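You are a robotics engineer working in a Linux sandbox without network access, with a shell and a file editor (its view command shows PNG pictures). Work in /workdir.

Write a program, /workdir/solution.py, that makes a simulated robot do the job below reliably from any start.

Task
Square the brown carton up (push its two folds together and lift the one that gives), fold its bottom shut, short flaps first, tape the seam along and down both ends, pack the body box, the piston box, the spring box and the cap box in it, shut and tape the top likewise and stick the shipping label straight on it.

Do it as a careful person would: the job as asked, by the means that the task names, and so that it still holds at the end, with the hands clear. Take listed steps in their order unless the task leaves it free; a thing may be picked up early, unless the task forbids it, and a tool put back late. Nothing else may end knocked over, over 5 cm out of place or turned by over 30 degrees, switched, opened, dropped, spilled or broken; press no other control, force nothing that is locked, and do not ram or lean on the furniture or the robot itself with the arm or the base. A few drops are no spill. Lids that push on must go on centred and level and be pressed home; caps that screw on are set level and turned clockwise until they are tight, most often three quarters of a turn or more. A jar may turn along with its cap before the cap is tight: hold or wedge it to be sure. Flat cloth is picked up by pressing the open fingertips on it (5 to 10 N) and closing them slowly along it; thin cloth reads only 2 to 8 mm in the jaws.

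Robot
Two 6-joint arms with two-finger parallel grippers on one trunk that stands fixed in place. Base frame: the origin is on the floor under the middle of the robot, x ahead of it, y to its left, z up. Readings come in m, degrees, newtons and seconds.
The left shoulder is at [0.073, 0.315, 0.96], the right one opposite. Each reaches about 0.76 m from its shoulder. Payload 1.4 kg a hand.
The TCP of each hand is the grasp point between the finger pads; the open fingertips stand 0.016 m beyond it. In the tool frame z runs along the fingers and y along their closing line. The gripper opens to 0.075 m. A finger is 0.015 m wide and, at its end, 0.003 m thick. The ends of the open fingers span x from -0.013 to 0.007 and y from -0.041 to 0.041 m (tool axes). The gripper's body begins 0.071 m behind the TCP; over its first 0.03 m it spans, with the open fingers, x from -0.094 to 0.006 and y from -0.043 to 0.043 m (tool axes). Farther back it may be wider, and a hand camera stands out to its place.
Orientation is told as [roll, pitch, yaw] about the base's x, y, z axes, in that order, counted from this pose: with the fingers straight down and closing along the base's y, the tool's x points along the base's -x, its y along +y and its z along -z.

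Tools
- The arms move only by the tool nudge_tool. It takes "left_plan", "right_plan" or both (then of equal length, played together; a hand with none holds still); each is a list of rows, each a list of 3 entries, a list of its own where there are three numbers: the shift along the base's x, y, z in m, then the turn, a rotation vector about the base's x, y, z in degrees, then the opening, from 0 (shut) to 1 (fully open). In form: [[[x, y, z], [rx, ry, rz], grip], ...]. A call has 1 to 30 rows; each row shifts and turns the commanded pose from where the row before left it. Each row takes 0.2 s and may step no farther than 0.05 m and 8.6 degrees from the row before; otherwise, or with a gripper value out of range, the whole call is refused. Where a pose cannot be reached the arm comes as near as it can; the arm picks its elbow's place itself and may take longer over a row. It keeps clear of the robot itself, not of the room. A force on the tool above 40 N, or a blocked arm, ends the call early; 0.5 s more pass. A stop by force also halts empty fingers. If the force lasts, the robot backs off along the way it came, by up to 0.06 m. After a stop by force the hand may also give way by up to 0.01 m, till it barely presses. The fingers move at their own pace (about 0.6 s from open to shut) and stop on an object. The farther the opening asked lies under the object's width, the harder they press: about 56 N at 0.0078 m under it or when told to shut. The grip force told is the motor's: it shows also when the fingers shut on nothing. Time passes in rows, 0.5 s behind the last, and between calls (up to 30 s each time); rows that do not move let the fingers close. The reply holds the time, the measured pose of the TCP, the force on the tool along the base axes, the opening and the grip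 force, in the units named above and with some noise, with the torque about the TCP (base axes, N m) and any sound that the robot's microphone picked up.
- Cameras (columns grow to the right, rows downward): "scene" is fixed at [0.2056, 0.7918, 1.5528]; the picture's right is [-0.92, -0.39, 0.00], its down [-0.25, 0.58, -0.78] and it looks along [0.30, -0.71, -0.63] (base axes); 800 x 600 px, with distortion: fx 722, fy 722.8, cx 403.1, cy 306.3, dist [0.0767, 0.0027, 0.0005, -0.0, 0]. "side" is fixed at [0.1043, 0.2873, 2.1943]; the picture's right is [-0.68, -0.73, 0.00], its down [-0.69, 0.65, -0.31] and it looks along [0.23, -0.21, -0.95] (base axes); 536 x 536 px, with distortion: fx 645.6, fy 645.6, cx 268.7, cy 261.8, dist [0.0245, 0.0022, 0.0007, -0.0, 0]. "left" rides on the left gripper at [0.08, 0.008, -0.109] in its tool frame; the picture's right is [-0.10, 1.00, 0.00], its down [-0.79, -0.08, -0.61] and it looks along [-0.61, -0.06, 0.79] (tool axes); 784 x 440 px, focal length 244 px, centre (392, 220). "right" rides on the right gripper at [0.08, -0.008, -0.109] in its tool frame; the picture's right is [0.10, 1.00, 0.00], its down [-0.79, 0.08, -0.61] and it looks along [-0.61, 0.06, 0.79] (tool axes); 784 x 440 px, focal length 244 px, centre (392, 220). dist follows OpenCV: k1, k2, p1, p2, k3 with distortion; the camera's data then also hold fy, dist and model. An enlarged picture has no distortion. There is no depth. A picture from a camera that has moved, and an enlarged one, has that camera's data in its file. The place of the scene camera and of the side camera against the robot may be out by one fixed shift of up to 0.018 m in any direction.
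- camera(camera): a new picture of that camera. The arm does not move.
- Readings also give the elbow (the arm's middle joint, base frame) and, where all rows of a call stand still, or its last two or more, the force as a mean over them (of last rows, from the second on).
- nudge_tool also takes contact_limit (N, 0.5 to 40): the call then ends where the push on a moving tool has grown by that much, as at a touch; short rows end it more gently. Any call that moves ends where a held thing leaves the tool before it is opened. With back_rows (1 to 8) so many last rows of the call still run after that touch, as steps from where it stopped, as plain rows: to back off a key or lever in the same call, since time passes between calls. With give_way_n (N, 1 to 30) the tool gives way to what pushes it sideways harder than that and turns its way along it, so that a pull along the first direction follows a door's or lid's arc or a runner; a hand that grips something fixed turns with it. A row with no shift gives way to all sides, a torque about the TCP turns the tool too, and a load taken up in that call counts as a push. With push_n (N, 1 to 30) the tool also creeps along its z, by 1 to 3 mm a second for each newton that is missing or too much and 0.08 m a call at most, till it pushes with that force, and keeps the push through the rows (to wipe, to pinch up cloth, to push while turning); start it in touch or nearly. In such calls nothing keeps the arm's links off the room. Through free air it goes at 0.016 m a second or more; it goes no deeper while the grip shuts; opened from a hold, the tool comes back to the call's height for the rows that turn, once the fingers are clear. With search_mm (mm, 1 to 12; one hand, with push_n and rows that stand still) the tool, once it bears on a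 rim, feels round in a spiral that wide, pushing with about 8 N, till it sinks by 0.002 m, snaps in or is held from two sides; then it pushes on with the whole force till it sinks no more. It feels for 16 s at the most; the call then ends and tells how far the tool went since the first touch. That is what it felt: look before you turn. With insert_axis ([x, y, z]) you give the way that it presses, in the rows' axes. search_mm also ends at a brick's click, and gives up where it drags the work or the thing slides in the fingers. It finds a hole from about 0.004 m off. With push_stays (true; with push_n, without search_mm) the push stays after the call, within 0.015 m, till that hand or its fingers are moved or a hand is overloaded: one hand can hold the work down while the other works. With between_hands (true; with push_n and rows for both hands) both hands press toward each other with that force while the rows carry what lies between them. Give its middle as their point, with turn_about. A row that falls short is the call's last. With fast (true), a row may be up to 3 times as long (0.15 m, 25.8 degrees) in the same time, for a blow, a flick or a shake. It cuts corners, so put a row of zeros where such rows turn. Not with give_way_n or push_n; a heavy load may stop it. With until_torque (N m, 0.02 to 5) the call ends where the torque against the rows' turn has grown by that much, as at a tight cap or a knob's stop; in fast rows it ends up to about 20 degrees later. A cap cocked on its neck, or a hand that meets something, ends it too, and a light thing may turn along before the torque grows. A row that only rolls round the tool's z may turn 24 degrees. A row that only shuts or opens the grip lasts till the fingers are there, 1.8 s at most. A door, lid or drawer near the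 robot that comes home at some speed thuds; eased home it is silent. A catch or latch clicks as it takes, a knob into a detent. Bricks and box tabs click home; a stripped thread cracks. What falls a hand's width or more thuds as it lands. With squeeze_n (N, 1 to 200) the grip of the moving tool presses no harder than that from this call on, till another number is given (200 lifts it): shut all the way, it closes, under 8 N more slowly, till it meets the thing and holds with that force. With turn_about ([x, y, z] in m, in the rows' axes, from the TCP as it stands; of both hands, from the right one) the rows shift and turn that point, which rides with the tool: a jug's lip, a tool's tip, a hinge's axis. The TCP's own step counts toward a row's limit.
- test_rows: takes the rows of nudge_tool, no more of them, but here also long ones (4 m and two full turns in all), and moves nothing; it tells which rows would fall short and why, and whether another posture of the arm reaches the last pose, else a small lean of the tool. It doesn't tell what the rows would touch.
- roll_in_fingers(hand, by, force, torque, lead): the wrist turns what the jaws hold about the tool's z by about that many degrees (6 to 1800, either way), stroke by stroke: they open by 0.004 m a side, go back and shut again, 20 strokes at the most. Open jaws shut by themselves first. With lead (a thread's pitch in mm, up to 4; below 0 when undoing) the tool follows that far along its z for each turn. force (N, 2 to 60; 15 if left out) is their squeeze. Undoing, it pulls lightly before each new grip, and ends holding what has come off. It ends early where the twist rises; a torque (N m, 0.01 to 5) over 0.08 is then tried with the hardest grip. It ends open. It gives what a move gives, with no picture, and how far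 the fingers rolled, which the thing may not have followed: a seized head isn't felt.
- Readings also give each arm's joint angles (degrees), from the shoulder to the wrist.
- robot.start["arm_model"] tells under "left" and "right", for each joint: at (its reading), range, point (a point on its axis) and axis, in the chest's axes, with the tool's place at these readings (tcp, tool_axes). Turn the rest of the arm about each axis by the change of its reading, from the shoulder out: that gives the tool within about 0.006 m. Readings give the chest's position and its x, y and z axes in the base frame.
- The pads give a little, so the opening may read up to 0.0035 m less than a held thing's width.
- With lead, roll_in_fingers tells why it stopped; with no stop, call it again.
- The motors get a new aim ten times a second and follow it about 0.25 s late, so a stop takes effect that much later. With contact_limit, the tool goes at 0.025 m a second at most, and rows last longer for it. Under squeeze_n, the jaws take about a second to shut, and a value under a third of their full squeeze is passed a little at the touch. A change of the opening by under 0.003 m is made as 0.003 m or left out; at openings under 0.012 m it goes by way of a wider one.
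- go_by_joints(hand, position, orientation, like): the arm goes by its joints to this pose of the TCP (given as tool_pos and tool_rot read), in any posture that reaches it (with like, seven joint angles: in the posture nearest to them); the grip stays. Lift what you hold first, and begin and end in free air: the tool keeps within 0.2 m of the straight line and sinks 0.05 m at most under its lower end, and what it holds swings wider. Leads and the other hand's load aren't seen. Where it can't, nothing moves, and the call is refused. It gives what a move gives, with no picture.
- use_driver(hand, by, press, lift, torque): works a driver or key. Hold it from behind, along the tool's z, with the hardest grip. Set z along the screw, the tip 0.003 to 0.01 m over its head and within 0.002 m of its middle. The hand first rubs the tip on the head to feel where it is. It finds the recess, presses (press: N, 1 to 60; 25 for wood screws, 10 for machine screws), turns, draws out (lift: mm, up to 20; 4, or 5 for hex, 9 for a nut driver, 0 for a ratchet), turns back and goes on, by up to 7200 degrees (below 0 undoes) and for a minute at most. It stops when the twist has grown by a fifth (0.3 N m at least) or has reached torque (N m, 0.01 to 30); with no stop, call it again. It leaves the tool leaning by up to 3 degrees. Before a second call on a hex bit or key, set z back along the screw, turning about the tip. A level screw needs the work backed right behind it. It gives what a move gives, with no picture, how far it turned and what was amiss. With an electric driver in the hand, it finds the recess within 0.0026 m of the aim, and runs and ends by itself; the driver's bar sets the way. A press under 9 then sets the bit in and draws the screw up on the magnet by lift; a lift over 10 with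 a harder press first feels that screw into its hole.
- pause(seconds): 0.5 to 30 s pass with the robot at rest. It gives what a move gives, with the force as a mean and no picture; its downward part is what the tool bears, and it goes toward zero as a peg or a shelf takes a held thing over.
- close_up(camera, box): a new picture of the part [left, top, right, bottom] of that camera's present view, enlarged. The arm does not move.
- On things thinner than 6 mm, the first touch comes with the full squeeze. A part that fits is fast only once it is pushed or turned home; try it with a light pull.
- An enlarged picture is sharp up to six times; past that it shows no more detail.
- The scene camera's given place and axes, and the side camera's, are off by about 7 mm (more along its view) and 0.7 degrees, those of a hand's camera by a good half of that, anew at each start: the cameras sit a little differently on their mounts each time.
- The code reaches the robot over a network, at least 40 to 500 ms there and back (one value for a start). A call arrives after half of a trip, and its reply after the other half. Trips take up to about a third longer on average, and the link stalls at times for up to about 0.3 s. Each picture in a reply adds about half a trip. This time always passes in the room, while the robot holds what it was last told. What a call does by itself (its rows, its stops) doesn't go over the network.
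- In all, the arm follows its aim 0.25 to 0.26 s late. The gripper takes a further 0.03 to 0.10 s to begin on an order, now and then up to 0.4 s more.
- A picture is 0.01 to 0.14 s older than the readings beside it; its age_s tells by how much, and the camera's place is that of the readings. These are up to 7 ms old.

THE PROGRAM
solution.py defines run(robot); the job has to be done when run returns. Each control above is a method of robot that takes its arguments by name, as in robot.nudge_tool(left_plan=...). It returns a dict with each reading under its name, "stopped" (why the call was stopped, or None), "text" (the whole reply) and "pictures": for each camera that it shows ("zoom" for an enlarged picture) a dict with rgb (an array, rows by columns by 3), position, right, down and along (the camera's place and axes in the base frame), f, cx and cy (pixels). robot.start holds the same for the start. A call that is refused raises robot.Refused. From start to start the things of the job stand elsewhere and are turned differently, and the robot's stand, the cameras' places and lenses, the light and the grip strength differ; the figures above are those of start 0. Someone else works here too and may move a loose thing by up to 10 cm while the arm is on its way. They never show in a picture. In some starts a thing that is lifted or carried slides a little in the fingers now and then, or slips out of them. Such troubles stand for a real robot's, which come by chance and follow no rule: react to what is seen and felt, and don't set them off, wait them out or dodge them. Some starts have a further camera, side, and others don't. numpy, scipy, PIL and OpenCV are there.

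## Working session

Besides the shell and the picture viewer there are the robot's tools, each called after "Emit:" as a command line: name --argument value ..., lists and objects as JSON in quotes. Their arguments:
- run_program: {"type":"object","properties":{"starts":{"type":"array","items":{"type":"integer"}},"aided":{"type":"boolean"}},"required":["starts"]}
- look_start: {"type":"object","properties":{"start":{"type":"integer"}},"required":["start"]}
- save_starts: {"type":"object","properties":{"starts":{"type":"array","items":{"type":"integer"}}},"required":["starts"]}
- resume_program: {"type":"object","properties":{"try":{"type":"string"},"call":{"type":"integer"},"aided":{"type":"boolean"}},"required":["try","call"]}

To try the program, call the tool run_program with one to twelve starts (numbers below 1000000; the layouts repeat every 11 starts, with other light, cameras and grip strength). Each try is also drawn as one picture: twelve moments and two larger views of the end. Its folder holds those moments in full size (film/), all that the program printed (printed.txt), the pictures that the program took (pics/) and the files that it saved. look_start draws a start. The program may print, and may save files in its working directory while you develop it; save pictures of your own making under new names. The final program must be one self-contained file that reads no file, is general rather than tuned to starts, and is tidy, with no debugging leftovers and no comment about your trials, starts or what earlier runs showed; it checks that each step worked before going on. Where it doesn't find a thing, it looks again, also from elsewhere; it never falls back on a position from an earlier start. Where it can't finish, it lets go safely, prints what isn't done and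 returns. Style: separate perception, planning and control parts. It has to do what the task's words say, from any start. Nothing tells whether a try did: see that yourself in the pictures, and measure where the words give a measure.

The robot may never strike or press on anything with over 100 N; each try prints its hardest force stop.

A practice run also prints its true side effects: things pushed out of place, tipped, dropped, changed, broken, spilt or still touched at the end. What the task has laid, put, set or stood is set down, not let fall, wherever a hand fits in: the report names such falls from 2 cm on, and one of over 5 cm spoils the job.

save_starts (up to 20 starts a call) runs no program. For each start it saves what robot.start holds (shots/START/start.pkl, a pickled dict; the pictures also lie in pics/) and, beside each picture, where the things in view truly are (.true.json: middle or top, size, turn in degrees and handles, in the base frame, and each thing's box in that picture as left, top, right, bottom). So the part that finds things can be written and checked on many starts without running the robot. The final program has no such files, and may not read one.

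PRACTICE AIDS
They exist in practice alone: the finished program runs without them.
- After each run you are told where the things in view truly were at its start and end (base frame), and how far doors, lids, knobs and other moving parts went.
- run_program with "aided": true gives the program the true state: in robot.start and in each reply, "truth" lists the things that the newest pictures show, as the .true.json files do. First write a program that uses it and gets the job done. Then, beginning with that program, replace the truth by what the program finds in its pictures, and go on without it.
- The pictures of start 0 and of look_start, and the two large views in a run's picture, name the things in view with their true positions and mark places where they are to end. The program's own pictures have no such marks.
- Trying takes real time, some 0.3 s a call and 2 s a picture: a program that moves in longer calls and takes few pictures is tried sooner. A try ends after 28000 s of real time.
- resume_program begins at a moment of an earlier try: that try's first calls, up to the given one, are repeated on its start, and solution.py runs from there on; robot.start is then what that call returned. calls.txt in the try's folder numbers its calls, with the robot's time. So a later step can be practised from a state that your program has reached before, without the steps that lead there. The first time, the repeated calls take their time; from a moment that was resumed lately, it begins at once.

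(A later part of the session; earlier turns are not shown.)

```bash
cd /workdir; sed -n 420,826p src/plan.py
```

```text
    @classmethod
    def plan(cls, world):
        clutter, room = Room(world.clutter()), Room([TABLE] + world.clutter())

        def score(*values):
            plan, marks = cls(world, *values), [1.0]
            corners = np.column_stack([plan.box.corners(), np.zeros(8)])
            for tilt, off in ((0, 0.012), (0, 0), (28, 0), (cls.CREST, 0), (90, 0), (90, 0.012)):
                body, (left, right, across) = plan.body(tilt), plan.hands(tilt, 0, off)
                card = Room([plan.box.moved(body)])
                idle = np.array([(*(pose * pad_of(pose.R, side * across)), 0.007) for pose, side in ((left, 1), (right, -1))])
                marks += [ease(room.plus([plan.box.moved(body)]), left, right, cls.SHAPES, clutter), (card.gap(idle) - 0.004) / 0.01,
                          (clutter.gap(placed(body, corners)) - 0.012) / 0.015]
            marks += [(clutter.gap(placed(plan.body(cls.CREST) * Pose(R=rot(Y, swing)), corners)) - 0.012) / 0.015 for swing in (25, 50)]
            awkward = np.abs(np.subtract((*body.p[:2], heading(across) - 90), cls.HANDY)) @ (6, 1, 0.02)
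            return blend(marks) - 0.01 * np.abs(plan.turns[:, 1]).sum() - awkward

        values, mark = best(score, cls.BOUNDS, 30, 2, 0.4)
        log('   plan tip', values.round(2), mark)  #DEV
        return cls(world, *values), mark


def work_place(world, end):
    """Where the carton is to stand, with this end up, for its short flaps and for packing: x, y and the seam's heading."""
    y = min(max(0.06 if end > 0 else 0.02, world.gun.p[1] + 0.19), world.tray.p[1] - 0.25)
    return max(0.44, world.edge + (0.075 if end > 0 else 0.088)), y, 67 + 145 * y if end > 0 else 90, end


GOODS_WIDE, GOODS_NARROW = 0.068, 0.055
GOODS_SPHERES = np.array([(x, y, 0, GOODS_HALF[2]) for x in (-0.007, 0.007) for y in (-0.027, 0, 0.027)])


def goods_grasp(facing, along, lean):
    """The tool in a box's axes, across it: so far toward its camera's side and leaning so that the camera rises."""
    return Pose(R=rot(Z, 90 * facing)) * Pose((along, 0, GOODS_HALF[2] - 0.001), axes_zx(rot(Y, -lean) @ -Z, X))


def goods_ease(room, box, grasp):
    """How well the left hand can take or leave a box here."""
    shapes = {'left': hand_spheres(GOODS_WIDE)}
    return blend([ease(room, (box * grasp).shifted(lift * Z), shapes=shapes) for lift in (0, 0.05)]
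                 + [room.gap(placed(box * grasp, shapes['left'])) / 0.008])


def room_without(world, name):
    return Room([TABLE] + world.fixtures() + world.carton_boxes() + [Box(pose, GOODS_HALF) for other, pose in world.goods.items() if other != name])


class Packing:
    """The left hand sets a box down in one quarter of the carton. The hand is nearly as long as the carton,
    so it holds the box by one end and goes in leaning, with its camera toward that quarter's end."""

    SHAPE, HOVER = hand_spheres(GOODS_NARROW), 0.01
    BOUNDS = [(-0.028, -0.005), (8, 25), (0.05, 0.055), (0.031, 0.038), (-14, 14), (-6, 6), (-6, 6), (-0.04, 0.04), (-0.04, 0.04)] + 3 * [(-20, 20)]

    def __init__(self, world, quarter, along, lean, x, y, roll, pitch, yaw, *entry):
        self.hold, rim = (along, lean), rim_of(world.carton)[0]
        self.grasp, turn = goods_grasp(1, along, lean), rot(Z, yaw - 90 * quarter[0])
        axes = turn @ rot(Y, roll) @ rot(X, pitch)
        self.end = rim * Pose((quarter[0] * x, quarter[1] * y, CARD - DEPTH + self.HOVER + np.abs(axes[2]) @ GOODS_HALF), axes)
        self.rest = rim * Pose((quarter[0] * x, quarter[1] * y, CARD - DEPTH + GOODS_HALF[2]), turn)
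        self.above = nudged(self.end, np.array((*entry[:2], DEPTH + FLAP + 0.004, *entry[2:])))
        self.cost = 0.01 * math.hypot(roll, pitch) + 0.003 * np.linalg.norm(entry[2:])

    def box(self, share):
        """The box on its way from over the carton (0) to its floor (1)."""
        pose = self.above.toward(self.end, min(1.0, 1.5 * share))
        return Pose((*pose.p[:2], np.interp(share, (0, 1), (self.above.p[2], self.end.p[2]))), pose.R)

    @classmethod
    def plan(cls, world, name, quarter):
        sides = Room([Box(pose, GOODS_HALF) for other, pose in world.goods.items() if other != name]
                     + [Box(box.frame * Pose(-0.05 * Z), box.half + 0.05 * Z)
                        for key, box in carton_boxes(world.carton, 90, world.flaps).items() if key[1] != -1])

        def score(*values):
            plan, marks = cls(world, quarter, *values), [1.0]
            for share in (0, 0.25, 0.45, 0.65, 0.85, 1):
                q, margin = inverse('left', plan.box(share) * plan.grasp)
                marks += [(margin - 4) / 12, sides.gap(arm_spheres('left', q, cls.SHAPE)[7:]) / 0.01, sides.gap(placed(plan.box(share), GOODS_SPHERES)) / 0.01]
            return blend(marks) - plan.cost

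        values, mark = best(score, cls.BOUNDS, 24, 2, 0.1)
        log('   plan pack', name, quarter, values.round(3), mark)  #DEV
        return cls(world, quarter, *values), mark


def plan_goods_grasp(world, name, hold):
    """The way round in which a box is best taken with this hold, and how well that goes."""
    room = room_without(world, name)
    return max(((facing, goods_ease(room, world.goods[name], goods_grasp(facing, *hold))) for facing in (1, -1)), key=lambda option: option[1])


def plan_goods_turn(world, name, hold):
    """A place on the tray where a box can be taken with this hold, and the grasp that brings it there."""
    room, box = room_without(world, name), world.goods[name]
    others = Room([Box(pose, GOODS_HALF) for other, pose in world.goods.items() if other != name])

    def place(x, y, turn):
        return Pose((*(world.tray * vec(x, y, 0))[:2], box.p[2]), rot(Z, turn) @ box.R)

    def score(facing, x, y, turn, along, lean):
        goal, grasp = place(x, y, turn), goods_grasp(facing, along, lean)
        corners = Box(goal, GOODS_HALF).corners()
        marks = [goods_ease(room, pose, grasp) for pose in (box, goal)] + [max(goods_ease(room, goal, goods_grasp(way, *hold)) for way in (1, -1))]
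        marks += [(others.gap(placed(goal, GOODS_SPHERES)) - 0.008) / 0.01, *((TRAY_HALF - np.abs(world.tray.inv() * corners).max(axis=0))[:2] / 0.008)]
        return blend(marks + [1.0]) - 3 * abs(along)

    facing = plan_goods_grasp(world, name, (0, -15))[0]
    values, mark = best(lambda *values: score(facing, *values), [(-0.06, 0.06), (-0.09, 0.09), (-95, 95), (-0.02, 0.025), (-35, 5)], 16, 2, 0.3)
    log('   plan goods turn', name, values.round(3), mark)  #DEV
    return place(*values[:3]), goods_grasp(facing, *values[3:])


SEAM_OPENING = 0.028
SEAM_HAND = hand_spheres(SEAM_OPENING)


class Folding:
    """Each hand pushes one of two opposite flaps in, so that the pushes cancel."""

    def __init__(self, world, last):
        self.rim, self.last, self.along = rim_of(world.carton)[0], last, 0.0
        self.first = {hand: max(0.0, world.flaps.get(upper_flap(world.carton, self.way(hand)), 0.0) - 6) for hand in SIDE}

    def way(self, hand):
        """The way from the rim's middle to this hand's flap."""
        return side_way(self.rim, self.AXIS, hand)

    def radius(self, fold):
        return np.interp(fold, *self.RADII)

    def hand(self, hand, fold, off=0.0, radius=None):
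        """The hand so far off the flap at this fold."""
        point, inward = flap_face(self.rim, self.way(hand), fold, radius or self.radius(fold), self.along)
        return self.contact(hand, fold, point - off * inward, inward)

    def push(self, hand, fold):
        """The push that the flap takes at this fold."""
        return flap_face(self.rim, self.way(hand), fold, 0, 0)[1] * self.MOMENT / self.radius(fold)

    def reached(self, hand, tip):
        """The fold of the flap when the hand's fingertips are here, and how far they have slid toward its crease."""
        fold = min(range(-10, int(self.last) + 10, 2), key=lambda fold: np.linalg.norm(self.hand(hand, fold) * FINGERTIP - tip))
        meant, outer = (self.hand(hand, fold, 0, self.radius(fold) + more) * FINGERTIP for more in (0, 0.01))
        return fold, (meant - tip) @ unit(outer - meant)

    def marks(self, rooms):
        return [ease(room, *(self.hand(hand, fold) for hand, fold in zip(SIDE, folds)), self.SHAPES) for folds, room in rooms.items()]

    @classmethod
    def plan(cls, world, last):
        stages = cls.stages(last)
        ways = [cls(world, last, *np.mean(cls.BOUNDS, axis=1)).way(hand) for hand in SIDE]
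        rooms = dict(zip(stages, rooms_with(world, [zip(ways, folds) for folds in stages])))

        def score(*values):
            plan = cls(world, last, *values)
            return blend(plan.marks(rooms) + [1.2]) - plan.cost

        values, mark = best(score, cls.BOUNDS, 24, 2, 0.2)
        log('   plan fold', values.round(2), mark)  #DEV
        return cls(world, last, *values), mark


class ShortFolding(Folding):
    """Both short flaps go in together. The spread fingertips keep the walls square."""

    AXIS, MOMENT, RADII = X, 0.28, ((0, 90), (0.06, 0.06))
    OPENINGS = {'left': 0.06, 'right': 0.06}
    SHAPES = {hand: hand_spheres(opening) for hand, opening in OPENINGS.items()}
    BOUNDS = 2 * [(45, 68), (5, 58), (-20, 20), (-20, 20)]

    def __init__(self, world, last, *values):
        super().__init__(world, last)
        self.leans = {'left': values[:4], 'right': values[4:]}
        self.cost = 0.008 * np.abs(values[2:4] + values[6:]).sum()

    @staticmethod
    def stages(last):
        return [(fold, fold) for fold in np.linspace(0, last, 4)]

    def contact(self, hand, fold, point, inward):
        lean, sideways = (np.interp(fold, (0, self.last), self.leans[hand][k:k + 2]) for k in (0, 2))
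        axes = self.rim.R @ rot(self.way(hand), sideways) @ aim(heading(-self.way(hand)), lean)
        return pressing(point, axes, inward, self.OPENINGS[hand])


class LongFolding(Folding):
    """The right hand folds its flap with one finger and hooks the other over the carton's edge, while the left hand braces.
    Then the left hand folds its own, takes it anew, open across the seam, and ends with a finger on each flap."""

    AXIS, MOMENT, RADII, BRACE, HOOK = Y, 0.36, ((55, 80), (0.06, 0.054)), 0.032, 0.054
    OPENINGS = {'left': 0.0, 'right': FULL_OPENING}
    SHAPES = {hand: hand_spheres(opening) for hand, opening in OPENINGS.items()}
    BOUNDS = NATURAL + [(5, 50), (17, 24), (-10, 10), (-0.035, 0.0), (0.055, 0.082), (10, 42)]

    def __init__(self, world, last, *values):
        super().__init__(world, last)
        self.near = -np.sign(self.rim.R[0, 0])
        self.along, self.place, self.lean = self.near * values[6], self.near * values[7], values[8]
        self.turns = {'left': natural('left', self.rim.p, *values[:3]), 'right': self.across('right', *values[3:6])}
        self.cost = 0.005 * abs(values[5]) + 3 * abs(values[6])

    @staticmethod
    def stages(last):
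        return [(0, 0), (0, 45), (0, 90), (45, 90), (90, 90)]

    def across(self, hand, lean, tilt=0.0, twist=0.0):
        """Tool axes that close across the seam, leaning along it and tilted away from the other hand."""
        return self.rim.R @ rot(X, -self.way(hand)[1] * tilt) @ aim(heading(-self.near * X) + twist, lean)

    def contact(self, hand, fold, point, inward):
        axes = self.turns[hand]
        outward = axes[:, 1] * np.sign(axes[:, 1] @ self.rim.R @ self.way(hand))
        return pressing(point, axes, inward).shifted(self.OPENINGS[hand] / 2 * outward)

    def seam_hand(self, fold, off=0.0):
        """The left hand across the seam, with one finger so far off its flap at this fold, and the way into the flap."""
        way = self.way('left')
        point, inward = flap_face(self.rim, way, fold, (WIDTH - SEAM_OPENING) / 2, self.place)
        return pressing(point - off * inward, self.across('left', self.lean), inward).shifted(-SEAM_OPENING / 2 * self.rim.R @ way), inward

    def marks(self, rooms):
        shapes, hook = {**self.SHAPES, 'left': SEAM_HAND}, self.hand('right', 90)
        return super().marks(rooms) + [ease(rooms[90, 90], self.seam_hand(*stage)[0], hook, shapes) for stage in ((40, 0.01), (90, 0))] + [
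            ease(rooms[0, 0], self.hand('left', 0, 0, self.BRACE))]


class Creasing:
    """A hand takes a long flap by its faces and bends it by the wrist, past where it would jam on the short flaps' edges."""

    LAST, BITE = 50, 0.04
    BOUNDS = [(-0.04, 0.04), (-35, 35)]

    def __init__(self, carton, flap, hand, facing, along, slant):
        self.carton, self.flap, self.hand_name, self.grasp = carton, flap, hand, (facing, along, slant, self.BITE)

    def hand(self, fold, off=0.0):
        return flap_grasp(carton_boxes(self.carton, 90, {self.flap: fold})[self.flap], self.flap[1], *self.grasp).backed(off)

    def fold(self, pose):
        """The flap's fold when the hand that holds it has this pose."""
        return min(range(-10, 90), key=lambda fold: self.hand(fold).gap(pose)[1])

    @classmethod
    def plan(cls, world, flap):
        others = [box for key, box in carton_boxes(world.carton, 90, world.flaps).items() if key != flap]
        room, clutter = Room([TABLE] + world.clutter() + others), Room([TABLE] + world.clutter())

        def score(hand, *values):
            plan = cls(world.carton, flap, hand, *values)
            stages = [(room, plan.hand(0, 0.05)), (room, plan.hand(0)), (room, plan.hand(35)), (room, plan.hand(30, 0.05)), (clutter, plan.hand(cls.LAST + 10))]
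            marks = [ease(free, **{hand: pose}, shapes={hand: FLAP_HAND if k in (0, 3) else SHUT_HAND}) for k, (free, pose) in enumerate(stages)]
            return blend(marks + [0.8]) - 3 * abs(values[1]) - 0.005 * abs(values[2])

        options = [(kind, *best(lambda *values: score(*kind, *values), cls.BOUNDS, 8, 1)) for kind in itertools.product(SIDE, (1, -1))]
        kind, values, mark = max(options, key=lambda option: option[2])
        log('   plan crease', kind, values.round(3), mark)  #DEV
        return cls(world.carton, flap, *kind, *values)


class Taping:
    """The roller goes up the far end, along the seam and down the near end, while the left hand holds the carton.

    Places are those of the roller's axle, in the axes of the rim."""

    END, TOP, DROP = LENGTH / 2 + CARD + 0.008, 0.009, 0.055
    BOUNDS = [(0, 14), (0, 40), (54, 70), (-0.05, 0.06)] + NATURAL

    def __init__(self, rim, grasp, first_tilt, middle_tilt, last_tilt, place, *turns):
        self.rim, self.grasp = Pose(rim.p, axes_zx(Z, -np.sign(rim.R[0, 0]) * rim.R[:, 0])), grasp
        self.tilts, self.shift = (first_tilt, middle_tilt, last_tilt), np.zeros(3)
        point = self.rim * vec(place, -WIDTH / 2 + 0.018, CARD / 2)
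        self.steady, self.cost = pressing(point, natural('left', point, *turns), -Z), 2 * abs(place)

    def hand(self, place, height, tilt=None):
        """At no tilt the gun's nose points down; with more, the handle leads."""
        tilt = np.interp(place, (-self.END, -0.04, self.END - 0.02), self.tilts) if tilt is None else tilt
        axes = self.rim.R @ np.column_stack([-Z, -X, Y]) @ rot(Z, tilt)
        return touching(self.rim * (vec(place, 0, height) + self.shift), axes, ROLLER) * self.grasp

    def mark(self, clutter, seam_hold=None):
        half = (LENGTH / 2 + CARD, WIDTH / 2 + CARD, (self.rim.p[2] - TABLE_Z) / 2)
        room, gun = clutter.plus([Box(self.rim * Pose(-half[2] * Z), half)]), hand_spheres(0.022, placed(self.grasp.inv(), GUN_SPHERES))
        early = [self.hand(-self.END - 0.022, -self.DROP), self.hand(-self.END - 0.022, 0.01), self.hand(-0.05, self.TOP)]
        late = [self.hand(place, self.TOP) for place in (-0.05, 0.02, self.END)] + [self.hand(self.END + 0.005, -self.DROP, tilt) for tilt in (None, 30)]
        marks = [ease(room, seam_hold, hand, {'left': SEAM_HAND, 'right': gun}, None) for hand in early]
        marks += [ease(room, right=early[0], shapes={'right': gun}, fingers=clutter)]
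        return blend(marks + [ease(room, self.steady, hand, {'right': gun}, None) for hand in late] + [1.2]) - self.cost

    @classmethod
    def plan(cls, world, grasp, seam_hold):
        rim, clutter = rim_of(world.carton)[0], Room(world.clutter(gun=False) + [TABLE])
        values, mark = best(lambda *values: cls(rim, grasp, *values).mark(clutter, seam_hold), cls.BOUNDS, enough=0.3)
        log('   plan tape', values.round(2), mark)  #DEV
        return cls(rim, grasp, *values), mark

    @classmethod
    def place(cls, world, grasp, end):
        """Where the carton is to stand, with this end up, for its long flaps and the tape: x, y and the seam's heading."""
        clutter, things = Room(world.clutter(gun=False) + [TABLE]), Room(world.clutter())

        def score(x, y, seam, *values):
            carton = standing_pose(x, y, seam, end)
            marks = [cls(rim_of(carton)[0], grasp, *values).mark(clutter), 0.6] + resting_marks(world, things, carton)
            return blend(marks) - 0.003 * abs(seam - 160) - 0.5 * math.hypot(x - 0.46, y)

        values, mark = best(score, [(0.42, 0.6), (-0.08, 0.16), (150, 175)] + cls.BOUNDS, enough=0.2)
        log('   plan tape place', values.round(2), mark)  #DEV
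        return (*values[:3], end)


class Labelling:
    """The right hand lifts the label's free tab with one finger, pinches it and lays the label on a top flap, far end first.
    The left hand pins it there while the right draws its finger off the glue, and then rubs it down.

    A label's axes have y along it, away from the tab."""

    GAP, BITE, TAB, ASIDE, PIN = 0.026, 0.013, 0.038, 0.031, 0.042
    BOUNDS = [(35, 56), (30, 50), (-25, 25)] + NATURAL
    SHAPES = {'right': hand_spheres(GAP)}

    def __init__(self, label, top, facing, side, first_pitch, last_pitch, skew, *turns):
        self.label, self.facing, self.pitches, self.skew = label, facing, (first_pitch, last_pitch), skew
        along = top.R[:, 0] * np.sign(top.R[0, 0])
        self.goal = Pose(top.p, axes_zy(Z, along)) * Pose((side * self.ASIDE, 0, 0))
        self.rub_axes = natural('left', self.goal.p, *turns)

    def pinch(self, label, pitch, ahead, height, opening=0.0):
        """The right hand with the end of a label's tab on its lower finger, so far from where that end lies when flat."""
        axes = label.R @ rot(X, -pitch) @ rot(Z, self.skew) @ axes_zx(Y, self.facing * X)
        return touching(label * vec(0, ahead - LABEL_HALF[1], height), axes, FINGERTIP - (0, np.sign(axes[2, 1]) * opening / 2, self.BITE))

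    def taking(self, ahead, height, opening=0.0):
        return self.pinch(self.label, self.pitches[0], ahead, height, opening)

    def laying(self, slope, lift=0.0, opening=0.0):
        """The right hand when the label's far end is in its place and the part beyond the tab rises toward it at this slope."""
        rise = vec(0, 1, 0) * 2 * LABEL_HALF[1] - (2 * LABEL_HALF[1] - self.TAB) * (rot(X, -slope) @ Y) - self.TAB * (rot(X, -self.pitches[1]) @ Y)
        return self.pinch(self.goal, self.pitches[1], rise[1], rise[2] + lift, opening)

    def rub(self, x, y, height=0.0):
        return pressing(self.goal * vec(x, y, height), self.rub_axes, -Z)

    @classmethod
    def plan(cls, world, top):
        room = world.room()

        def score(*values):
            plan = cls(world.label, top, *values)
            poses = [plan.taking(*place, cls.GAP) for place in ((-0.025, 0.02), (0, -0.007), (0, 0.1))] + [plan.laying(50, 0.03)]
            marks = [ease(room, right=pose, shapes=cls.SHAPES) for pose in poses]
            marks += [ease(room, plan.rub(0, cls.PIN), plan.laying(0).backed(back), cls.SHAPES, apart=0.025) for back in (0, 0.03)]
            marks += [ease(room, plan.rub(x, y, 0.01)) for x in (-0.025, 0.025) for y in (-0.05, 0.05)]
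            return blend(marks + [0.8]) - 0.01 * (sum(plan.pitches) + abs(plan.skew))

        options = [(kind, *best(lambda *values: score(*kind, *values), cls.BOUNDS, 12, 1)) for kind in itertools.product((1, -1), repeat=2)]
        kind, values, mark = max(options, key=lambda option: option[2])
        log('   plan label', kind, values.round(1), mark + 0.01 * sum(values[:2]))  #DEV
        return cls(world.label, top, *kind, *values)


CAMERA_AXES = np.array([[0, 1, 0], [-0.79, 0, -0.61], [-0.61, 0, 0.79]]).T
CAMERA = {hand: Pose((0.08, 0.008 * side, -0.109), rot(Z, 5.7 * side) @ axes_zx(CAMERA_AXES[:, 2], Y)) for hand, side in SIDE.items()}


def plan_look(room, hand, target, eye, shape=OPEN_HAND):
    """A free pose from which the hand's camera, near the place `eye`, has the target in the open part of its picture."""
    def pose(x, y, z, *turns):
        return touching(eye + (x, y, z), natural(hand, eye, *turns), CAMERA[hand].p)

    def score(*values):
        right, down, along = (pose(*values) * CAMERA[hand]).inv() * target
        off = math.hypot(math.atan2(right, along) / 2, math.atan2(down, along) + 0.36)
        return blend([ease(room, **{hand: pose(*values)}, shapes={hand: shape}, fingers=room), 0.6]) - 3 * off ** 2 - 6 * np.linalg.norm(values[:3])

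    values, mark = best(score, [(-0.1, 0.1)] * 3 + [(-30, 80)] + NATURAL[1:], 20, 2, 0.2)
    log('   plan look', values.round(2), mark)  #DEV
    return pose(*values)


def plan_survey(world, hand, start, count=10):
    """Poses, as unlike each other as can be, from which the hand's camera has several things in view."""
    room, chance = world.room(), np.random.default_rng(0)
    other = arm_spheres(OTHER[hand], inverse(OTHER[hand], REST[OTHER[hand]])[0], OPEN_HAND)
    marks = np.vstack([world.carton * BLANK_RIM[::8, :3], *(pose.p for pose in world.goods.values()), world.gun * ROLL, world.gun * HANDLE, world.label.p])
    options = []
    for _ in range(4000):
        point = chance.uniform((0.28, -0.2, 0.82), (0.62, 0.4, 1.04)) * (1, SIDE[hand], 1)
        pose = Pose(point, natural(hand, point, *chance.uniform(*np.transpose(NATURAL))))
        q, margin = inverse(hand, pose)
        right, down, along = ((pose * CAMERA[hand]).inv() * marks).T
        seen = (along < 0.5) & (np.abs(right) < 1.45 * along) & (down > -0.8 * along) & (down < np.maximum(0, 1.5 * np.abs(right) - 0.9 * along))
        if margin > 8 and seen.sum() >= 6:
            spheres = arm_spheres(hand, q, OPEN_HAND)
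            if min(room.gap(spheres[7:]), clearance(spheres, other) - 0.02) > 0.045:
                options.append(q)
    options, chosen = np.array(options), [start]
    for _ in range(count):
        chosen.append(options[np.linalg.norm((options[:, None] - chosen) * (1.5, 2, 1.5, 1, 1.2, 0.8), axis=2).min(axis=1).argmax()])
    way, left = chosen[:1], chosen[1:]
    while left:
        way.append(left.pop(np.argmin([np.abs(q - way[-1]).max() for q in left])))
    log('   plan survey', hand, len(options))  #DEV
    return [forward(hand, q) for q in way[1:]]
```

```bash
cd /workdir; cat src/space.py; cat src/model.py; cat tmp/ed1.py; cat tools/s.sh tools/dr.sh exp/j1.py
```

```text
# ---------------------------------------------------------------------------
# Planning: room for the arms
# ---------------------------------------------------------------------------

TABLE_Z = 0.74
FULL_OPENING = 0.075
FINGERTIP = vec(0, 0, 0.016)

# Spheres (x, y, z in the tool's axes, radius) that stand for one shut finger and for the rest of the hand.
FINGER_SPHERES = np.array([
    [0.0005, 0.001, 0.010, 0.006], [-0.005, 0.001, -0.002, 0.010], [-0.007, 0.003, -0.023, 0.013], [-0.027, 0.003, -0.025, 0.010],
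    [-0.008, 0.011, -0.052, 0.015], [-0.040, 0.010, -0.046, 0.014], [-0.063, 0.012, -0.056, 0.013], [-0.084, 0.013, -0.063, 0.012]])
PALM_SPHERES = np.array([
    [-0.012, 0.026, -0.078, 0.020], [-0.012, -0.026, -0.078, 0.020], [-0.076, 0.026, -0.078, 0.020],
    [-0.076, -0.026, -0.078, 0.020], [-0.046, 0, -0.098, 0.042], [-0.044, 0, -0.135, 0.034],
    [0.010, 0, -0.123, 0.012], [0.048, 0, -0.123, 0.012], [0.087, 0, -0.121, 0.023]])
LINK_SHARES = np.array([(1 - s) * np.eye(4)[i] + s * np.eye(4)[i + 1]
                        for i, n in enumerate((5, 6, 2)) for s in np.linspace(0, 1, n + 1)[1:]])
LINKS = len(LINK_SHARES) + 1
FINGERS = slice(LINKS + len(PALM_SPHERES), LINKS + len(PALM_SPHERES) + 2 * len(FINGER_SPHERES))
KNUCKLES = FINGERS.start + np.flatnonzero(np.tile(FINGER_SPHERES[:, 2] < -0.02, 2))


class Box:
    """A block in the room: its middle and axes, and its half sizes."""

    def __init__(self, frame, half):
        self.frame, self.half = frame, np.array(half, float)

    def moved(self, pose):
        return Box(pose * self.frame, self.half)

    def corners(self):
        return self.frame * (self.half * np.array([(x, y, z) for x in (-1, 1) for y in (-1, 1) for z in (-1, 1)]))


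class Room:
    """A set of blocks to keep clear of."""

    def __init__(self, boxes, base=None):
        parts = [np.array(part) for part in zip(*[([box.frame.p], box.frame.R, [box.half]) for box in boxes])]
        if base is not None:
            parts = [np.concatenate(pair) for pair in zip(parts, (base.middles, base.axes, base.halves))]
        self.middles, self.axes, self.halves = parts

    def plus(self, boxes):
        return Room(boxes, self)

    def gap(self, spheres):
        """Least gap between the spheres and the blocks."""
        over = np.abs((spheres[:, :3] - self.middles) @ self.axes) - self.halves
        outside = np.sqrt((np.maximum(over, 0) ** 2).sum(axis=2)) + np.minimum(over.max(axis=2), 0)
        return (outside - spheres[:, 3]).min()


TABLE = Box(Pose((0.7, 0, TABLE_Z - 0.2)), (0.5, 1.2, 0.2))
TRUNK = [Box(Pose((0, 0, 0.70)), (0.13, 0.44, 0.225)), Box(Pose((-0.02, 0, 1.4)), (0.07, 0.07, 0.5))]


def hand_spheres(opening=0.0, held=None):
    """The hand at this opening (m), with the spheres of what it holds, in the tool's axes."""
    finger = FINGER_SPHERES + (0, opening / 2, 0, 0)
    return np.vstack([PALM_SPHERES, finger, finger * (1, -1, 1, 1)] + ([] if held is None else [held]))


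SHUT_HAND, OPEN_HAND = hand_spheres(), hand_spheres(FULL_OPENING)


def arm_spheres(hand, q, shape=SHUT_HAND):
    """Spheres (x, y, z, radius) that stand for the arm and its hand at these joint angles."""
    tool, points, axes = chain(hand, q)
    spheres = np.empty((LINKS + len(shape), 4))
    spheres[:LINKS - 1, :3], spheres[:LINKS, 3] = LINK_SHARES @ points[1:5], 0.044
    spheres[LINKS - 1, :3] = points[4] + 0.048 * SIDE[hand] * axes[4]
    spheres[LINKS:, :3], spheres[LINKS:, 3] = tool * shape[:, :3], shape[:, 3]
    return spheres


def clearance(a, b):
    """Least gap between two sets of spheres."""
    return (np.sqrt(((a[:, None, :3] - b[None, :, :3]) ** 2).sum(axis=2)) - a[:, None, 3] - b[None, :, 3]).min()


def ease(room, left=None, right=None, shapes=None, fingers=None, apart=0.035):
    """How freely the arms stand at these poses: 1 is ample, 0 is just enough.

    The fingers, which are meant to touch the work, are only kept clear of the room `fingers`."""
    marks, arms = [], []
    for hand, pose in (('left', left), ('right', right)):
        if pose is not None:
            q, margin = inverse(hand, pose)
            spheres = arm_spheres(hand, q, (shapes or {}).get(hand, SHUT_HAND))
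            marks += [(margin - 4) / 14, (room.gap(spheres[7:FINGERS.start]) - 0.005) / 0.025,
                      (room.gap(spheres[KNUCKLES]) + 0.001) / 0.008]
            if len(spheres) > FINGERS.stop and fingers is not None:
                marks.append((fingers.gap(spheres[FINGERS.stop:]) - 0.005) / 0.02)
            if fingers is not None:
                marks.append(fingers.gap(spheres[FINGERS]) / 0.015)
            spheres[FINGERS, 3] -= 0.008
            arms.append(spheres)
    if len(arms) == 2:
        marks.append((clearance(*arms) - apart) / 0.04)
    return blend(marks)


def blend(marks):
    """One mark for many: a little under the least of them."""
    marks = np.asarray(marks, float)
    return marks.min() - math.log(np.exp(8 * (marks.min() - marks)).sum()) / 8


def best(score, bounds, rounds=30, tries=2, enough=0.8, near=None):
    """The parameters within the bounds that score highest, by an evolution strategy, and their score. It can start near a guess."""
    low, high = np.array(bounds, float).T
    chance, count = np.random.default_rng(0), 12 + 3 * len(low)
    weights = np.log(count // 3 + 0.5) - np.log(np.arange(count // 3) + 1)
    weights /= weights.sum()
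    top, top_mark = None, -np.inf
    for _ in range(tries):
        middle, spread = (np.full(len(low), 0.5), np.eye(len(low)) * 0.09) if near is None else ((near - low) / (high - low), np.eye(len(low)) * 0.03)
        for k in range(rounds):
            trials = middle + chance.normal(size=(count * (1 if k else 3), len(low))) @ np.linalg.cholesky(spread).T
            trials = np.clip(trials, 0, 1)
            marks = np.array([score(*(low + trial * (high - low))) for trial in trials])
            order = np.argsort(-marks)[:len(weights)]
            if marks[order[0]] > top_mark:
                top, top_mark = trials[order[0]], marks[order[0]]
            steps = trials[order] - middle
            middle, spread = middle + weights @ steps, 0.65 * spread + 0.35 * (steps.T * weights) @ steps
            if k > 4 and marks[order[0]] - marks[order[-1]] < 0.015:
                break
        if top_mark > enough:
            break
    return low + top * (high - low), top_mark


def standing_off(room, hand, pose, shift, shape=SHUT_HAND):
    """A free pose for the hand, as near as may be to this pose shifted."""
    def score(*values):
        free = ease(room, **{hand: nudged(pose.shifted(shift), values)}, shapes={hand: shape}, fingers=room)
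        return blend([free, 0.5]) - 15 * np.linalg.norm(values[:3]) - 0.02 * np.linalg.norm(values[3:])

    values, mark = best(score, [(-0.025, 0.025)] * 3 + [(-15, 15)] * 3, 10, 1)
    return nudged(pose.shifted(shift), values if mark > score(*[0] * 6) else [0] * 6)


def sweep(stations, step=7.0):
    """Joint angles along straight lines between these, no farther apart than the step."""
    out = [stations[0]]
    for a, b in zip(stations, stations[1:]):
        n = max(1, math.ceil(np.abs((b - a) * (1.5, 1.5, 1.3, 1, 1, 0.7)).max() / step))
        out += [a + (b - a) * (i + 1) / n for i in range(n)]
    return out


def route(hand, start, goal, room, shape, other):
    """Joint angles for a way through free air past the room and the other arm's spheres, and its least gap."""
    def gap(q):
        spheres = arm_spheres(hand, q, shape)
        return min(room.gap(spheres[7:]), clearance(spheres, other) - 0.025)

    ends = [inverse(hand, pose)[0] for pose in (start, goal)]
    slack = [max(0.0, 0.025 - gap(q)) for q in ends]

    def least(stations):
        way = sweep(stations)
        spare = [max(s * max(0.0, 1 - np.abs(q - end).max() / 14) for s, end in zip(slack, ends)) for q in way]
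        return min(gap(q) + s for q, s in zip(way, spare))

    def detour(*p):
        vias = [inverse(hand, Pose(pose.p + p[i:i + 3], pose.toward(far, p[i + 3]).R))
                for pose, far, i in ((start, goal, 0), (goal, start, 4))]
        return [ends[0], vias[0][0], vias[1][0], ends[1]], min(vias[0][1], vias[1][1])

    def score(*p):
        stations, margin = detour(*p)
        if margin < -10:
            return margin / 14 - 5
        return blend([(margin - 4) / 8, least(stations) / 0.02, 1.4]) - 5e-4 * np.abs(np.diff(stations, axis=0)).sum()

    stations = ends
    if least(stations) < 0.02:
        values, _ = best(score, [(-0.14, 0.1), (-0.16, 0.16), (-0.02, 0.2), (0, 0.5)] * 2, 8, 2, 0.4)
        if detour(*values)[1] > 2:
            stations = max(stations, detour(*values)[0], key=least)
    return sweep(stations), least(stations)


# ---------------------------------------------------------------------------
# The things of the job
# ---------------------------------------------------------------------------

CARD = 0.004
LENGTH, WIDTH, DEPTH, FLAP = 0.21, 0.15, 0.096, 0.076
SHORT_INSET, FLAP_GAP = 0.004, 0.0025
GOODS = {'body box': 'red', 'piston box': 'green', 'spring box': 'yellow', 'cap box': 'blue'}
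GOODS_HALF = vec(0.024, 0.044, 0.017)
FLAPS = list(itertools.product(('front', 'back', 'left', 'right'), (-1, 1)))


def wall_frames(opening):
    """Each wall's middle on its inner face, in the carton's axes: x round the tube, y along it, z inward.

    The carton's axes lie in the middle of its front wall, whose bottom flap is at -y and whose inside faces +z."""
    up = vec(math.cos(math.radians(opening)), 0, math.sin(math.radians(opening)))
    a, b = vec(-LENGTH / 2, 0, CARD / 2), vec(LENGTH / 2, 0, CARD / 2)
    return {'front': Pose((a + b) / 2), 'right': Pose(b + WIDTH / 2 * up, rot(Y, -opening)),
            'back': Pose((a + b) / 2 + WIDTH * up, rot(Y, 180)), 'left': Pose(a + WIDTH / 2 * up, rot(Y, 180 - opening))}


def carton_boxes(pose, opening, flaps):
    """The walls and flaps as blocks. `flaps` gives the inward fold of each (wall, end); the bottom end is -1."""
    boxes = {}
    for wall, frame in wall_frames(opening).items():
        short = wall in ('left', 'right')
        half_span, half_depth = (WIDTH if short else LENGTH) / 2, DEPTH / 2 - SHORT_INSET * short
        frame = pose * frame
        boxes[wall] = Box(frame * Pose((0, 0, -CARD / 2)), (half_span, half_depth, CARD / 2))
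        for end in (-1, 1):
            hinge = frame * Pose((0, end * half_depth, 0), rot(X, end * flaps.get((wall, end), 0.0)))
            boxes[wall, end] = Box(hinge * Pose((0, end * FLAP / 2, -CARD / 2)), (half_span - FLAP_GAP, FLAP / 2, CARD / 2))
    return boxes


TRAY_HALF = vec(0.095, 0.125, 0.0055)
FEEDER_HALF = vec(0.06, 0.059, 0.0375)
LABEL_HALF = vec(0.038, 0.057, 0.0003)
GUN_HEIGHT = 0.029
ROLL, ROLLER, HANDLE = vec(0.0355, 0.009, 0), vec(0.142, -0.052, 0), vec(-0.0895, -0.018, 0)


def gun_boxes(pose):
    """The tape gun as blocks. Its axes: x from the handle to the nose, z along the axle of the roll."""
    roll = [Box(Pose(ROLL, rot(Z, angle)), (0.052, 0.030, GUN_HEIGHT)) for angle in (0, 60, 120)]
    nose = Box(Pose((0.115, -0.032, 0), rot(Z, -35)), (0.045, 0.015, GUN_HEIGHT))
    return [box.moved(pose) for box in roll + [nose, Box(Pose(HANDLE), (0.0625, 0.011, 0.017))]]


def disc(middle, radius, half_height):
    """Blocks that together make an upright cylinder."""
    return [Box(Pose(middle, rot(Z, angle)), (0.99 * radius, 0.267 * radius, half_height)) for angle in range(0, 180, 30)]


# How the things look: blocks in their own axes, each with its colour.
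LOOKS = {name: [(Box(Pose(), GOODS_HALF), colour), (Box(Pose(GOODS_HALF * Z), (0.02, 0.022, 0.0002)), 'white')] for name, colour in GOODS.items()}
LOOKS['tray'] = [(Box(Pose(), TRAY_HALF), 'dark')]
LOOKS['label'] = [(Box(Pose((0, 0.03, -0.038)), FEEDER_HALF - (0.001, 0.005, 0)), 'dark'), (Box(Pose(), LABEL_HALF), 'white')]
LOOKS['gun'] = ([(box, 'brown') for box in disc(ROLL, 0.0535, 0.025)] + [(box, 'red') for box in disc(ROLL + 0.025 * Z, 0.035, 0.001)]
                + [(Box(Pose(HANDLE), (0.064, 0.0096, 0.015)), 'red'), (Box(Pose((0.112, -0.032, 0), rot(Z, -35)), (0.04, 0.012, 0.025)), None)])
HEIGHTS = {'carton': CARD / 2, 'tray': TRAY_HALF[2], 'label': 0.0755, 'gun': GUN_HEIGHT, **dict.fromkeys(GOODS, 0.005 + GOODS_HALF[2])}


def looks(name, pose, opening, flaps):
    if name == 'carton':
        return [(box, 'brown') for box in carton_boxes(pose, opening, flaps).values()]
    return [(box.moved(pose), colour) for box, colour in LOOKS[name]]


class World:
    """What is known of the things on the bench, and the room that they leave to the arms."""

    def __init__(self):
        self.carton = self.gun = self.gun_home = self.label = self.tray = self.edge = None
        self.goods, self.opening, self.flaps = {}, 2.0, {}

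    def things(self):
        things = {'carton': self.carton, 'gun': self.gun, 'label': self.label, 'tray': self.tray, **self.goods}
        return {name: pose for name, pose in things.items() if pose is not None}

    def note(self, name, pose):
        if name in GOODS:
            self.goods[name] = pose
        else:
            setattr(self, name, pose)

    def looks(self, name, pose):
        return looks(name, pose, self.opening, self.flaps)

    def standing(self):
        return abs(self.carton.R[2, 1]) > 0.7

    def holds(self, name):
        """Whether this box lies in the carton."""
        x, _, z = self.carton.inv() * self.goods[name].p
        return abs(x) < LENGTH / 2 and 0 < z < WIDTH

    def slack(self):
        """By how many degrees the carton's opening may change unnoticed."""
        return 0.2 if self.flaps.get(('front', -1), 0) > 70 else 3.0 if self.standing() else 10.0

    def fixtures(self):
        """What stays in place, with the board behind the bench's working part and the basket and the wall to its right."""
        (x, y, _), feeder = self.tray.p, self.label
        board = Box(Pose((x + 0.25, y - 0.30, TABLE_Z), rot(Y, 25)) * Pose((0.05, 0, 0.18)), (0.05, 0.26, 0.19))
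        basket = Box(Pose((x + 0.215, y - 0.795, TABLE_Z)), (0.125, 0.15, 0.08))
        wall = Box(Pose((0.5, feeder.p[1] - 0.42, 1.0)), (1, 0.2, 1))
        return TRUNK + [board, basket, wall, Box(self.tray, TRAY_HALF), Box(feeder * Pose((0, 0.013, -0.0375)), FEEDER_HALF + (0, 0.013, 0))]

    def clutter(self, gun=True):
        return self.fixtures() + [Box(pose, GOODS_HALF) for pose in self.goods.values()] + (gun_boxes(self.gun) if gun and self.gun else [])

    def carton_boxes(self):
        return list(carton_boxes(self.carton, self.opening, self.flaps).values())

    def room(self, gun=True):
        return Room([TABLE] + self.clutter(gun) + self.carton_boxes())
import re
def sub(path, old, new, count=1):
    s = open(path).read()
    assert s.count(old) >= 1, (path, old[:60])
    assert count != 1 or s.count(old) == 1, (path, 'many', old[:60])
    open(path, 'w').write(s.replace(old, new))
def between(path, start, end, new):
    s = open(path).read()
    i = s.index(start); j = s.index(end, i + 1) if end else len(s)
    open(path, 'w').write(s[:i] + new + s[j:])
#!/bin/bash
# s.sh run [starts] : short summary of a run
r=$1; shift
for d in ${@:-$(ls -d /workdir/runs/${r}_start* | sed 's/.*start//')}; do echo "== $d (layout $((d % 11)))"; f=/workdir/runs/${r}_start$d/log.txt
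 grep '== checkpoint' $f | awk '{printf "%s:%s ", $3, $5}'; echo
 grep -E '!! (RETRY|FAILED|STOP)' $f | sed 's/stopped in //; s/; the commanded.*//; s/  */ /g' | cut -c1-130 | head -${N:-14}
done
#!/bin/bash
# dr.sh prefix n n n : dry runs of solution.py on two cores into tmp/<prefix><n>dry
cd /workdir; p=$1; shift; [ "$p" = "-" ] && p=""; cp solution.py tmp/sol.py
printf "%s\n" "$@" | xargs -P 2 -I{} sh -c "python3 tools/dry.py {} $p{} /workdir/tmp/sol.py > tmp/dry_{}.out 2>&1"
for n in "$@"; do echo -n "$n: "; grep -E "^   plan (${W:-flap carry|square|crease|label|tip|tape place})|FAILED|RETRY" tmp/$p${n}dry/log.txt | sed -E "s/\[[^]]*\]//; s/ *plan //; s/flap carry/c/; s/[(),']//g; s/  */ /g; s/right/R/; s/left/L/" | tr '\n' ';'; echo " margin $(grep '!! margin' tmp/$p${n}dry/log.txt | awk '{print $5}' | sort -n | head -1) arms $(grep '!! arms' tmp/$p${n}dry/log.txt | awk '{print $4}' | sort -n | head -1)"; done
def run(robot):
    job(robot)
```

```bash
cd /workdir; cat src/sight.py; grep -n "^def \|^class \|    def " src/vision.py src/geom.py
```

```text
# ---------------------------------------------------------------------------
# Perception: the cameras and where things are
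# ---------------------------------------------------------------------------

ROBOT_LOOKS = [(Box(Pose((0.02, 0, 0.897)), (0.11, 0.44, 0.028)), 'dark'), (Box(Pose((-0.02, 0, 1.4)), (0.04, 0.04, 0.5)), 'dark')]
FIXED_ERROR, MOUNT_ERROR = [0.01, 0.01, 0.015] + [0.6] * 3, [0.003, 0.003, 0.005] + [0.3] * 3
ARM_ERROR = [0.5, 0.4, 0.4, 2.0, 1.6, 2.4, 0.008, 0.003, 0.002]
ROUGH, FINE = (0.04, 0.025, 0.015), (0.015, 0.008, 0.004, 0.004)


def slid(pose, x, y, yaw):
    return nudged(pose, vec(x, y, 0, 0, 0, yaw))


class Cameras:
    """Takes views, and works out how far the cameras and the arms' joints are from what is told of them."""

    def __init__(self, arms):
        pictures = arms.robot.start['pictures']
        self.fixed = [name for name in ('side', 'scene') if name in pictures]
        self.mount = {hand: arms.pose(hand).inv() * picture_pose(pictures[hand]) for hand in SIDE}
        self.error = {name: np.zeros(6) for name in self.fixed + list(SIDE)}
        self.white = {}

    def take(self, arms, name):
        view = View(name, arms.picture(name), np.vstack([arms.spheres(hand) for hand in SIDE]), self.white.get(name))
        self.white[name] = view.white
        view.call = _N[0]  #DEV
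        view.pose = self.place(view, self.error, arms.offset)
        return view

    def place(self, view, error, offset):
        name, pose = view.camera, view.given
        if name in SIDE:
            pose = forward(name, true_joints(name, pose * self.mount[name].inv(), offset[name])) * self.mount[name]
        return pose * Pose(error[name][:3], from_rotvec(error[name][3:]))

    def align(self, arms, world, views, reaches):
        """Make all views agree with each other, by the errors of the cameras and joints and the places of the things."""
        things, names = world.things(), list(self.error)
        spread = np.concatenate([MOUNT_ERROR if name in SIDE else FIXED_ERROR for name in names] + 2 * [ARM_ERROR] + len(things) * [(0.03, 0.03, 15)])
        values = np.concatenate([*self.error.values(), *arms.offset.values(), np.zeros(3 * len(things))])

        def state(trial):
            errors, offsets, moves = np.split(trial, [6 * len(names), -3 * len(things)])
            poses = {name: slid(things[name], *move) for name, move in zip(things, moves.reshape(-1, 3))}
            return dict(zip(names, errors.reshape(-1, 6))), dict(zip(SIDE, offsets.reshape(2, -1))), poses

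        def parts(poses):
            return [part for name, pose in poses.items() for part in world.looks(name, pose)]

        def misses(trial):
            error, offset, poses = state(trial)
            frames = frames_of(parts(poses))
            return np.concatenate([match.misses(frames, self.place(match.view, error, offset)) for match in matches])

        for reach in reaches:
            shown = parts(state(values)[2])
            matches = [Matches(view, shown, ROBOT_LOOKS, reach) for view in views]
            values, _ = solve(misses, values, spread, max(1.0, reach / 0.005), 2)
            self.error, arms.offset, poses = state(values)
            for view in views:
                view.pose = self.place(view, self.error, arms.offset)
        self.matches, self.frames = matches, frames_of(parts(poses))  #DEV
        for name, pose in poses.items():
            world.note(name, pose)
        return (np.abs(misses(values)) < 2).sum() / (sum(len(match.expected) for match in matches) + 5)


class Eyes:
    """Keeps the world's things where the cameras see them."""

    LEAST_MARK = {'carton': 0.3, 'gun': 0.25, 'label': 0.25, **dict.fromkeys(GOODS, 0.2), 'tray': 0.1}
    LEAST_SUPPORT, GOOD_SUPPORT = {'gun': 0.35}, 0.65

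    def __init__(self, arms, world):
        self.arms, self.world, self.cameras = arms, world, Cameras(arms)

    def take(self, *names):
        return [self.cameras.take(self.arms, name) for name in names]

    def look(self, name):
        """New views of a thing: from the fixed cameras, and from each hand that bears nothing and faces it."""
        arms, names = self.arms, list(self.cameras.fixed)
        FRESH.clear()  #DEV
        corners = np.vstack([box.corners() for box, _ in self.world.looks(name, self.world.things()[name])])
        for hand in SIDE:
            right, down, along = ((arms.pose(hand) * self.cameras.mount[hand]).inv() * corners).T
            facing = (np.abs(right) < 1.55 * along) & (down > -0.88 * along) & (down < 0.3 * along) & (along < 0.7)
            if facing.mean() > 0.3 and hand in arms.idle():
                names.append(hand)
        return self.take(*names)

    def others(self, name):
        return ROBOT_LOOKS + [part for other, pose in self.world.things().items() if other != name for part in self.world.looks(other, pose)]

    def discover(self, views):
        """Search the whole bench for the things as they lie before the job. Gives the names of those that do not show."""
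        world = self.world
        for name in self.LEAST_MARK:
            if name in world.things() or (name == 'tray' and len(world.goods) < len(GOODS)):
                continue
            lying = Pose((-WIDTH / 2 if name == 'carton' else 0, 0, TABLE_Z + HEIGHTS[name]))
            near, radius = (np.mean([pose.p for pose in world.goods.values()], axis=0), 0.05) if name == 'tray' else ((0.5, 0), 0.8)
            place, mark = search(views, world.looks(name, lying), [box for box, _ in self.others(name)], near, radius)
            log('   search', name, (place * lying).p, heading(place.R[:, 0]), mark)  #DEV
            if mark > self.LEAST_MARK[name]:
                world.note(name, place * lying)
                if name == 'carton':
                    self.cameras.align(self.arms, world, views, ROUGH + FINE[1:2])
        return [name for name in self.LEAST_MARK if name not in world.things()]

    def calibrate(self, views):
        """Make many views agree, and read off them what only shows then. Tells whether they do agree."""
        world = self.world
        self.cameras.align(self.arms, world, views, ROUGH + FINE[:2])
        boxes = [box for box, _ in self.others('carton')]
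        turned = world.carton * Pose((WIDTH, 0, 0), rot(Z, 180))
        world.carton = max(world.carton, turned, key=lambda pose: self._slit(views, pose, boxes))
        support = self.cameras.align(self.arms, world, views, FINE)
        white = bench_map(views, 'white', TABLE_Z, boxes + world.carton_boxes())[:, np.abs(BENCH_Y - world.tray.p[1] + 0.3) < 0.4]
        rise = np.convolve(white.mean(axis=1), [1, 1, 1, 0, -1, -1, -1], 'same')
        world.edge = BENCH_X[np.where((BENCH_X > 0.19) & (BENCH_X < world.tray.p[0] - TRAY_HALF[1]), rise, -1).argmax()] + 0.008
        world.gun_home = world.gun
        log('   calibrated', support, 'edge', world.edge, world.edge - world.tray.p[0], 'slit', self._slit(views, world.carton, boxes))  #DEV
        return support > 0.65

    @staticmethod
    def _slit(views, blank, boxes):
        """How dark a line shows where the upper flaps of a blank in this pose would part."""
        points = blank * np.array([(WIDTH - LENGTH / 2 + x, end * y, 0.011) for x in (-0.012, 0, 0.012) for end in (1, -1) for y in np.linspace(0.06, 0.115, 6)])
        dips = [0.0]
        for view in views:
            left, line, right = view.share('light', view.project(points)[None]).reshape(3, -1)
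            dips += list(((left + right) / 2 - line)[view.shows(points, boxes).reshape(3, -1).all(axis=0)])
        return np.mean(dips)

    def _fit(self, name, views, pose, opening, flaps, reaches):
        """A thing's pose, and the carton's opening and flaps, fitted from these; with the share of the outline that shows there."""
        def state(values):
            if len(values) == 3:
                return slid(pose, *values), opening, flaps
            return slid(pose, *values[:3]), opening + values[3], {key: flaps.get(key, 0.0) + more for key, more in zip(FLAPS, values[4:])}

        spread = [0.03, 0.03, 15]
        if name == 'carton' and opening > 5:
            spread += [self.world.slack()] + [3 if abs(wrap(flaps.get(key, 0), 90)) < 15 else 10 for key in FLAPS]
        values, doubt, support = fit(views, lambda values: looks(name, *state(values)), spread, self.others(name), reaches)
        return support * min(1.0, 0.004 / doubt[:2].max()), *state(values)

    def _guesses(self, name, views, pose, opening, flaps):
        """Poses to fit a thing from that is not where it was: the same way up, wherever its colours show nearby."""
        corners = np.vstack([box.corners() for box, _ in looks(name, pose, opening, flaps)])
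        middle = Pose((*(corners.min(axis=0) + corners.max(axis=0))[:2] / 2, 0), rot(Z, heading(pose.R[:, np.abs(pose.R[2]).argmin()])))
        parts = looks(name, middle.inv() * pose, opening, flaps)
        if name == 'carton':
            half = np.abs(middle.inv() * corners).max(axis=0)
            parts = [(Box(Pose((0, 0, (half[2] + TABLE_Z) / 2)), (*half[:2], 0)), 'brown')]
        place, _ = search(views, parts, [box for box, _ in self.others(name)], middle.p, 0.25)
        turn = heading(place.R[:, 0]) - heading(middle.R[:, 0])
        turns = [0, wrap(turn, 180) if name == 'carton' or name in GOODS else turn]
        return [Pose(place.p, rot(Z, turn) @ middle.R) * middle.inv() * pose for turn in turns]

    def follow(self, name, *states, views=None):
        """See where a thing is now. For the carton, further (pose, opening, flaps) that it may have can be given. Tells whether it showed."""
        world, views = self.world, views or self.look(name)
        states = [(world.things()[name], world.opening, world.flaps), *states]
        fits = [self._fit(name, views, *state, FINE) for state in states]
        if max(found[0] for found in fits) < self.GOOD_SUPPORT:
            for pose, *shape in states:
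                fits += [self._fit(name, views, guess, *shape, ROUGH + FINE[1:]) for guess in [pose] + self._guesses(name, views, pose, *shape)]
        support, pose, opening, flaps = max(fits, key=lambda found: found[0])
        judge(self, name, views, states, fits)  #DEV
        if support < self.LEAST_SUPPORT.get(name, 0.5):
            return False
        world.note(name, pose)
        world.opening, world.flaps = opening, flaps
        return True

    def patch(self, hand, name, place):
        """Which spots of a hand's picture, round about the box that it holds at this place, have that box's colour."""
        view = self.cameras.take(self.arms, hand)
        corners = view.project(Box(self.arms.pose(hand) * place, GOODS_HALF + 0.012).corners())
        grid = np.meshgrid(*np.linspace(corners.min(axis=0), corners.max(axis=0), 48).T)
        return view.share(GOODS[name], np.dstack(grid)) > 0.5
src/vision.py:12:def ramp(values, width):
src/vision.py:16:def nearest_axes(matrix):
src/vision.py:21:def picture_pose(picture):
src/vision.py:25:class View:
src/vision.py:28:    def __init__(self, camera, picture, spheres, white=None):
src/vision.py:38:    def _tint(self):
src/vision.py:43:    def _white(tints):
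src/vision.py:52:    def _share(self, colour):
src/vision.py:70:    def depth(self, points):
src/vision.py:73:    def project(self, points, pose=None):
src/vision.py:82:    def rays(self, pixels):
src/vision.py:90:    def share(self, colour, pixels):
src/vision.py:95:    def shows(self, points, boxes):
src/vision.py:110:def hits(boxes, eye, rays):
src/vision.py:121:def rims(box, eye, spacing):
src/vision.py:137:def frames_of(parts):
src/vision.py:141:class Matches:
src/vision.py:148:    def __init__(self, view, parts, others, reach, spacing=0.008):
src/vision.py:176:    def points(self, axes, middles):
src/vision.py:179:    def _search(self, colour, pixels, normals, reach):
src/vision.py:191:    def misses(self, frames, pose=None):
src/vision.py:196:def solve(misses, start, spread, scale, rounds=3):
src/vision.py:208:def fit(views, shape, spread, others, reaches):
src/vision.py:215:        def misses(trial):
src/vision.py:227:def bench_map(views, colour, height, boxes):
src/vision.py:240:def search(views, parts, boxes, near, radius):
src/geom.py:15:def vec(*values):
src/geom.py:19:def unit(v):
src/geom.py:24:def cross(a, b):
src/geom.py:28:def rot(axis, degrees):
src/geom.py:32:def rotvec(matrix):
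src/geom.py:37:def from_rotvec(degrees):
src/geom.py:41:def wrap(degrees, period=360.0):
src/geom.py:45:def heading(v):
src/geom.py:49:def level(degrees):
src/geom.py:53:class Pose:
src/geom.py:56:    def __init__(self, p=(0, 0, 0), R=None):
src/geom.py:60:    def __mul__(self, other):
src/geom.py:65:    def inv(self):
src/geom.py:68:    def shifted(self, shift):
src/geom.py:71:    def backed(self, distance):
src/geom.py:75:    def turned(self, axis, degrees, about=None):
src/geom.py:80:    def toward(self, other, share):
src/geom.py:84:    def gap(self, other):
src/geom.py:88:    def __repr__(self):
src/geom.py:92:def nudged(pose, values):
src/geom.py:97:def from_rpy(rpy):
src/geom.py:101:def to_rpy(R):
src/geom.py:105:def axes_zx(z, x):
src/geom.py:112:def axes_zy(z, y):
src/geom.py:118:def aim(yaw, lean=0.0, roll=0.0):
src/geom.py:134:def arm_base(hand):
src/geom.py:138:def chain(hand, q):
src/geom.py:144:    def ahead(angle):
src/geom.py:147:    def above(angle):
src/geom.py:165:def forward(hand, q):
src/geom.py:169:def inverse(hand, pose):
src/geom.py:199:def true_joints(hand, told, offset):
src/geom.py:204:def told_pose(hand, q, offset):
src/geom.py:213:def jacobian(hand, q, point):
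```

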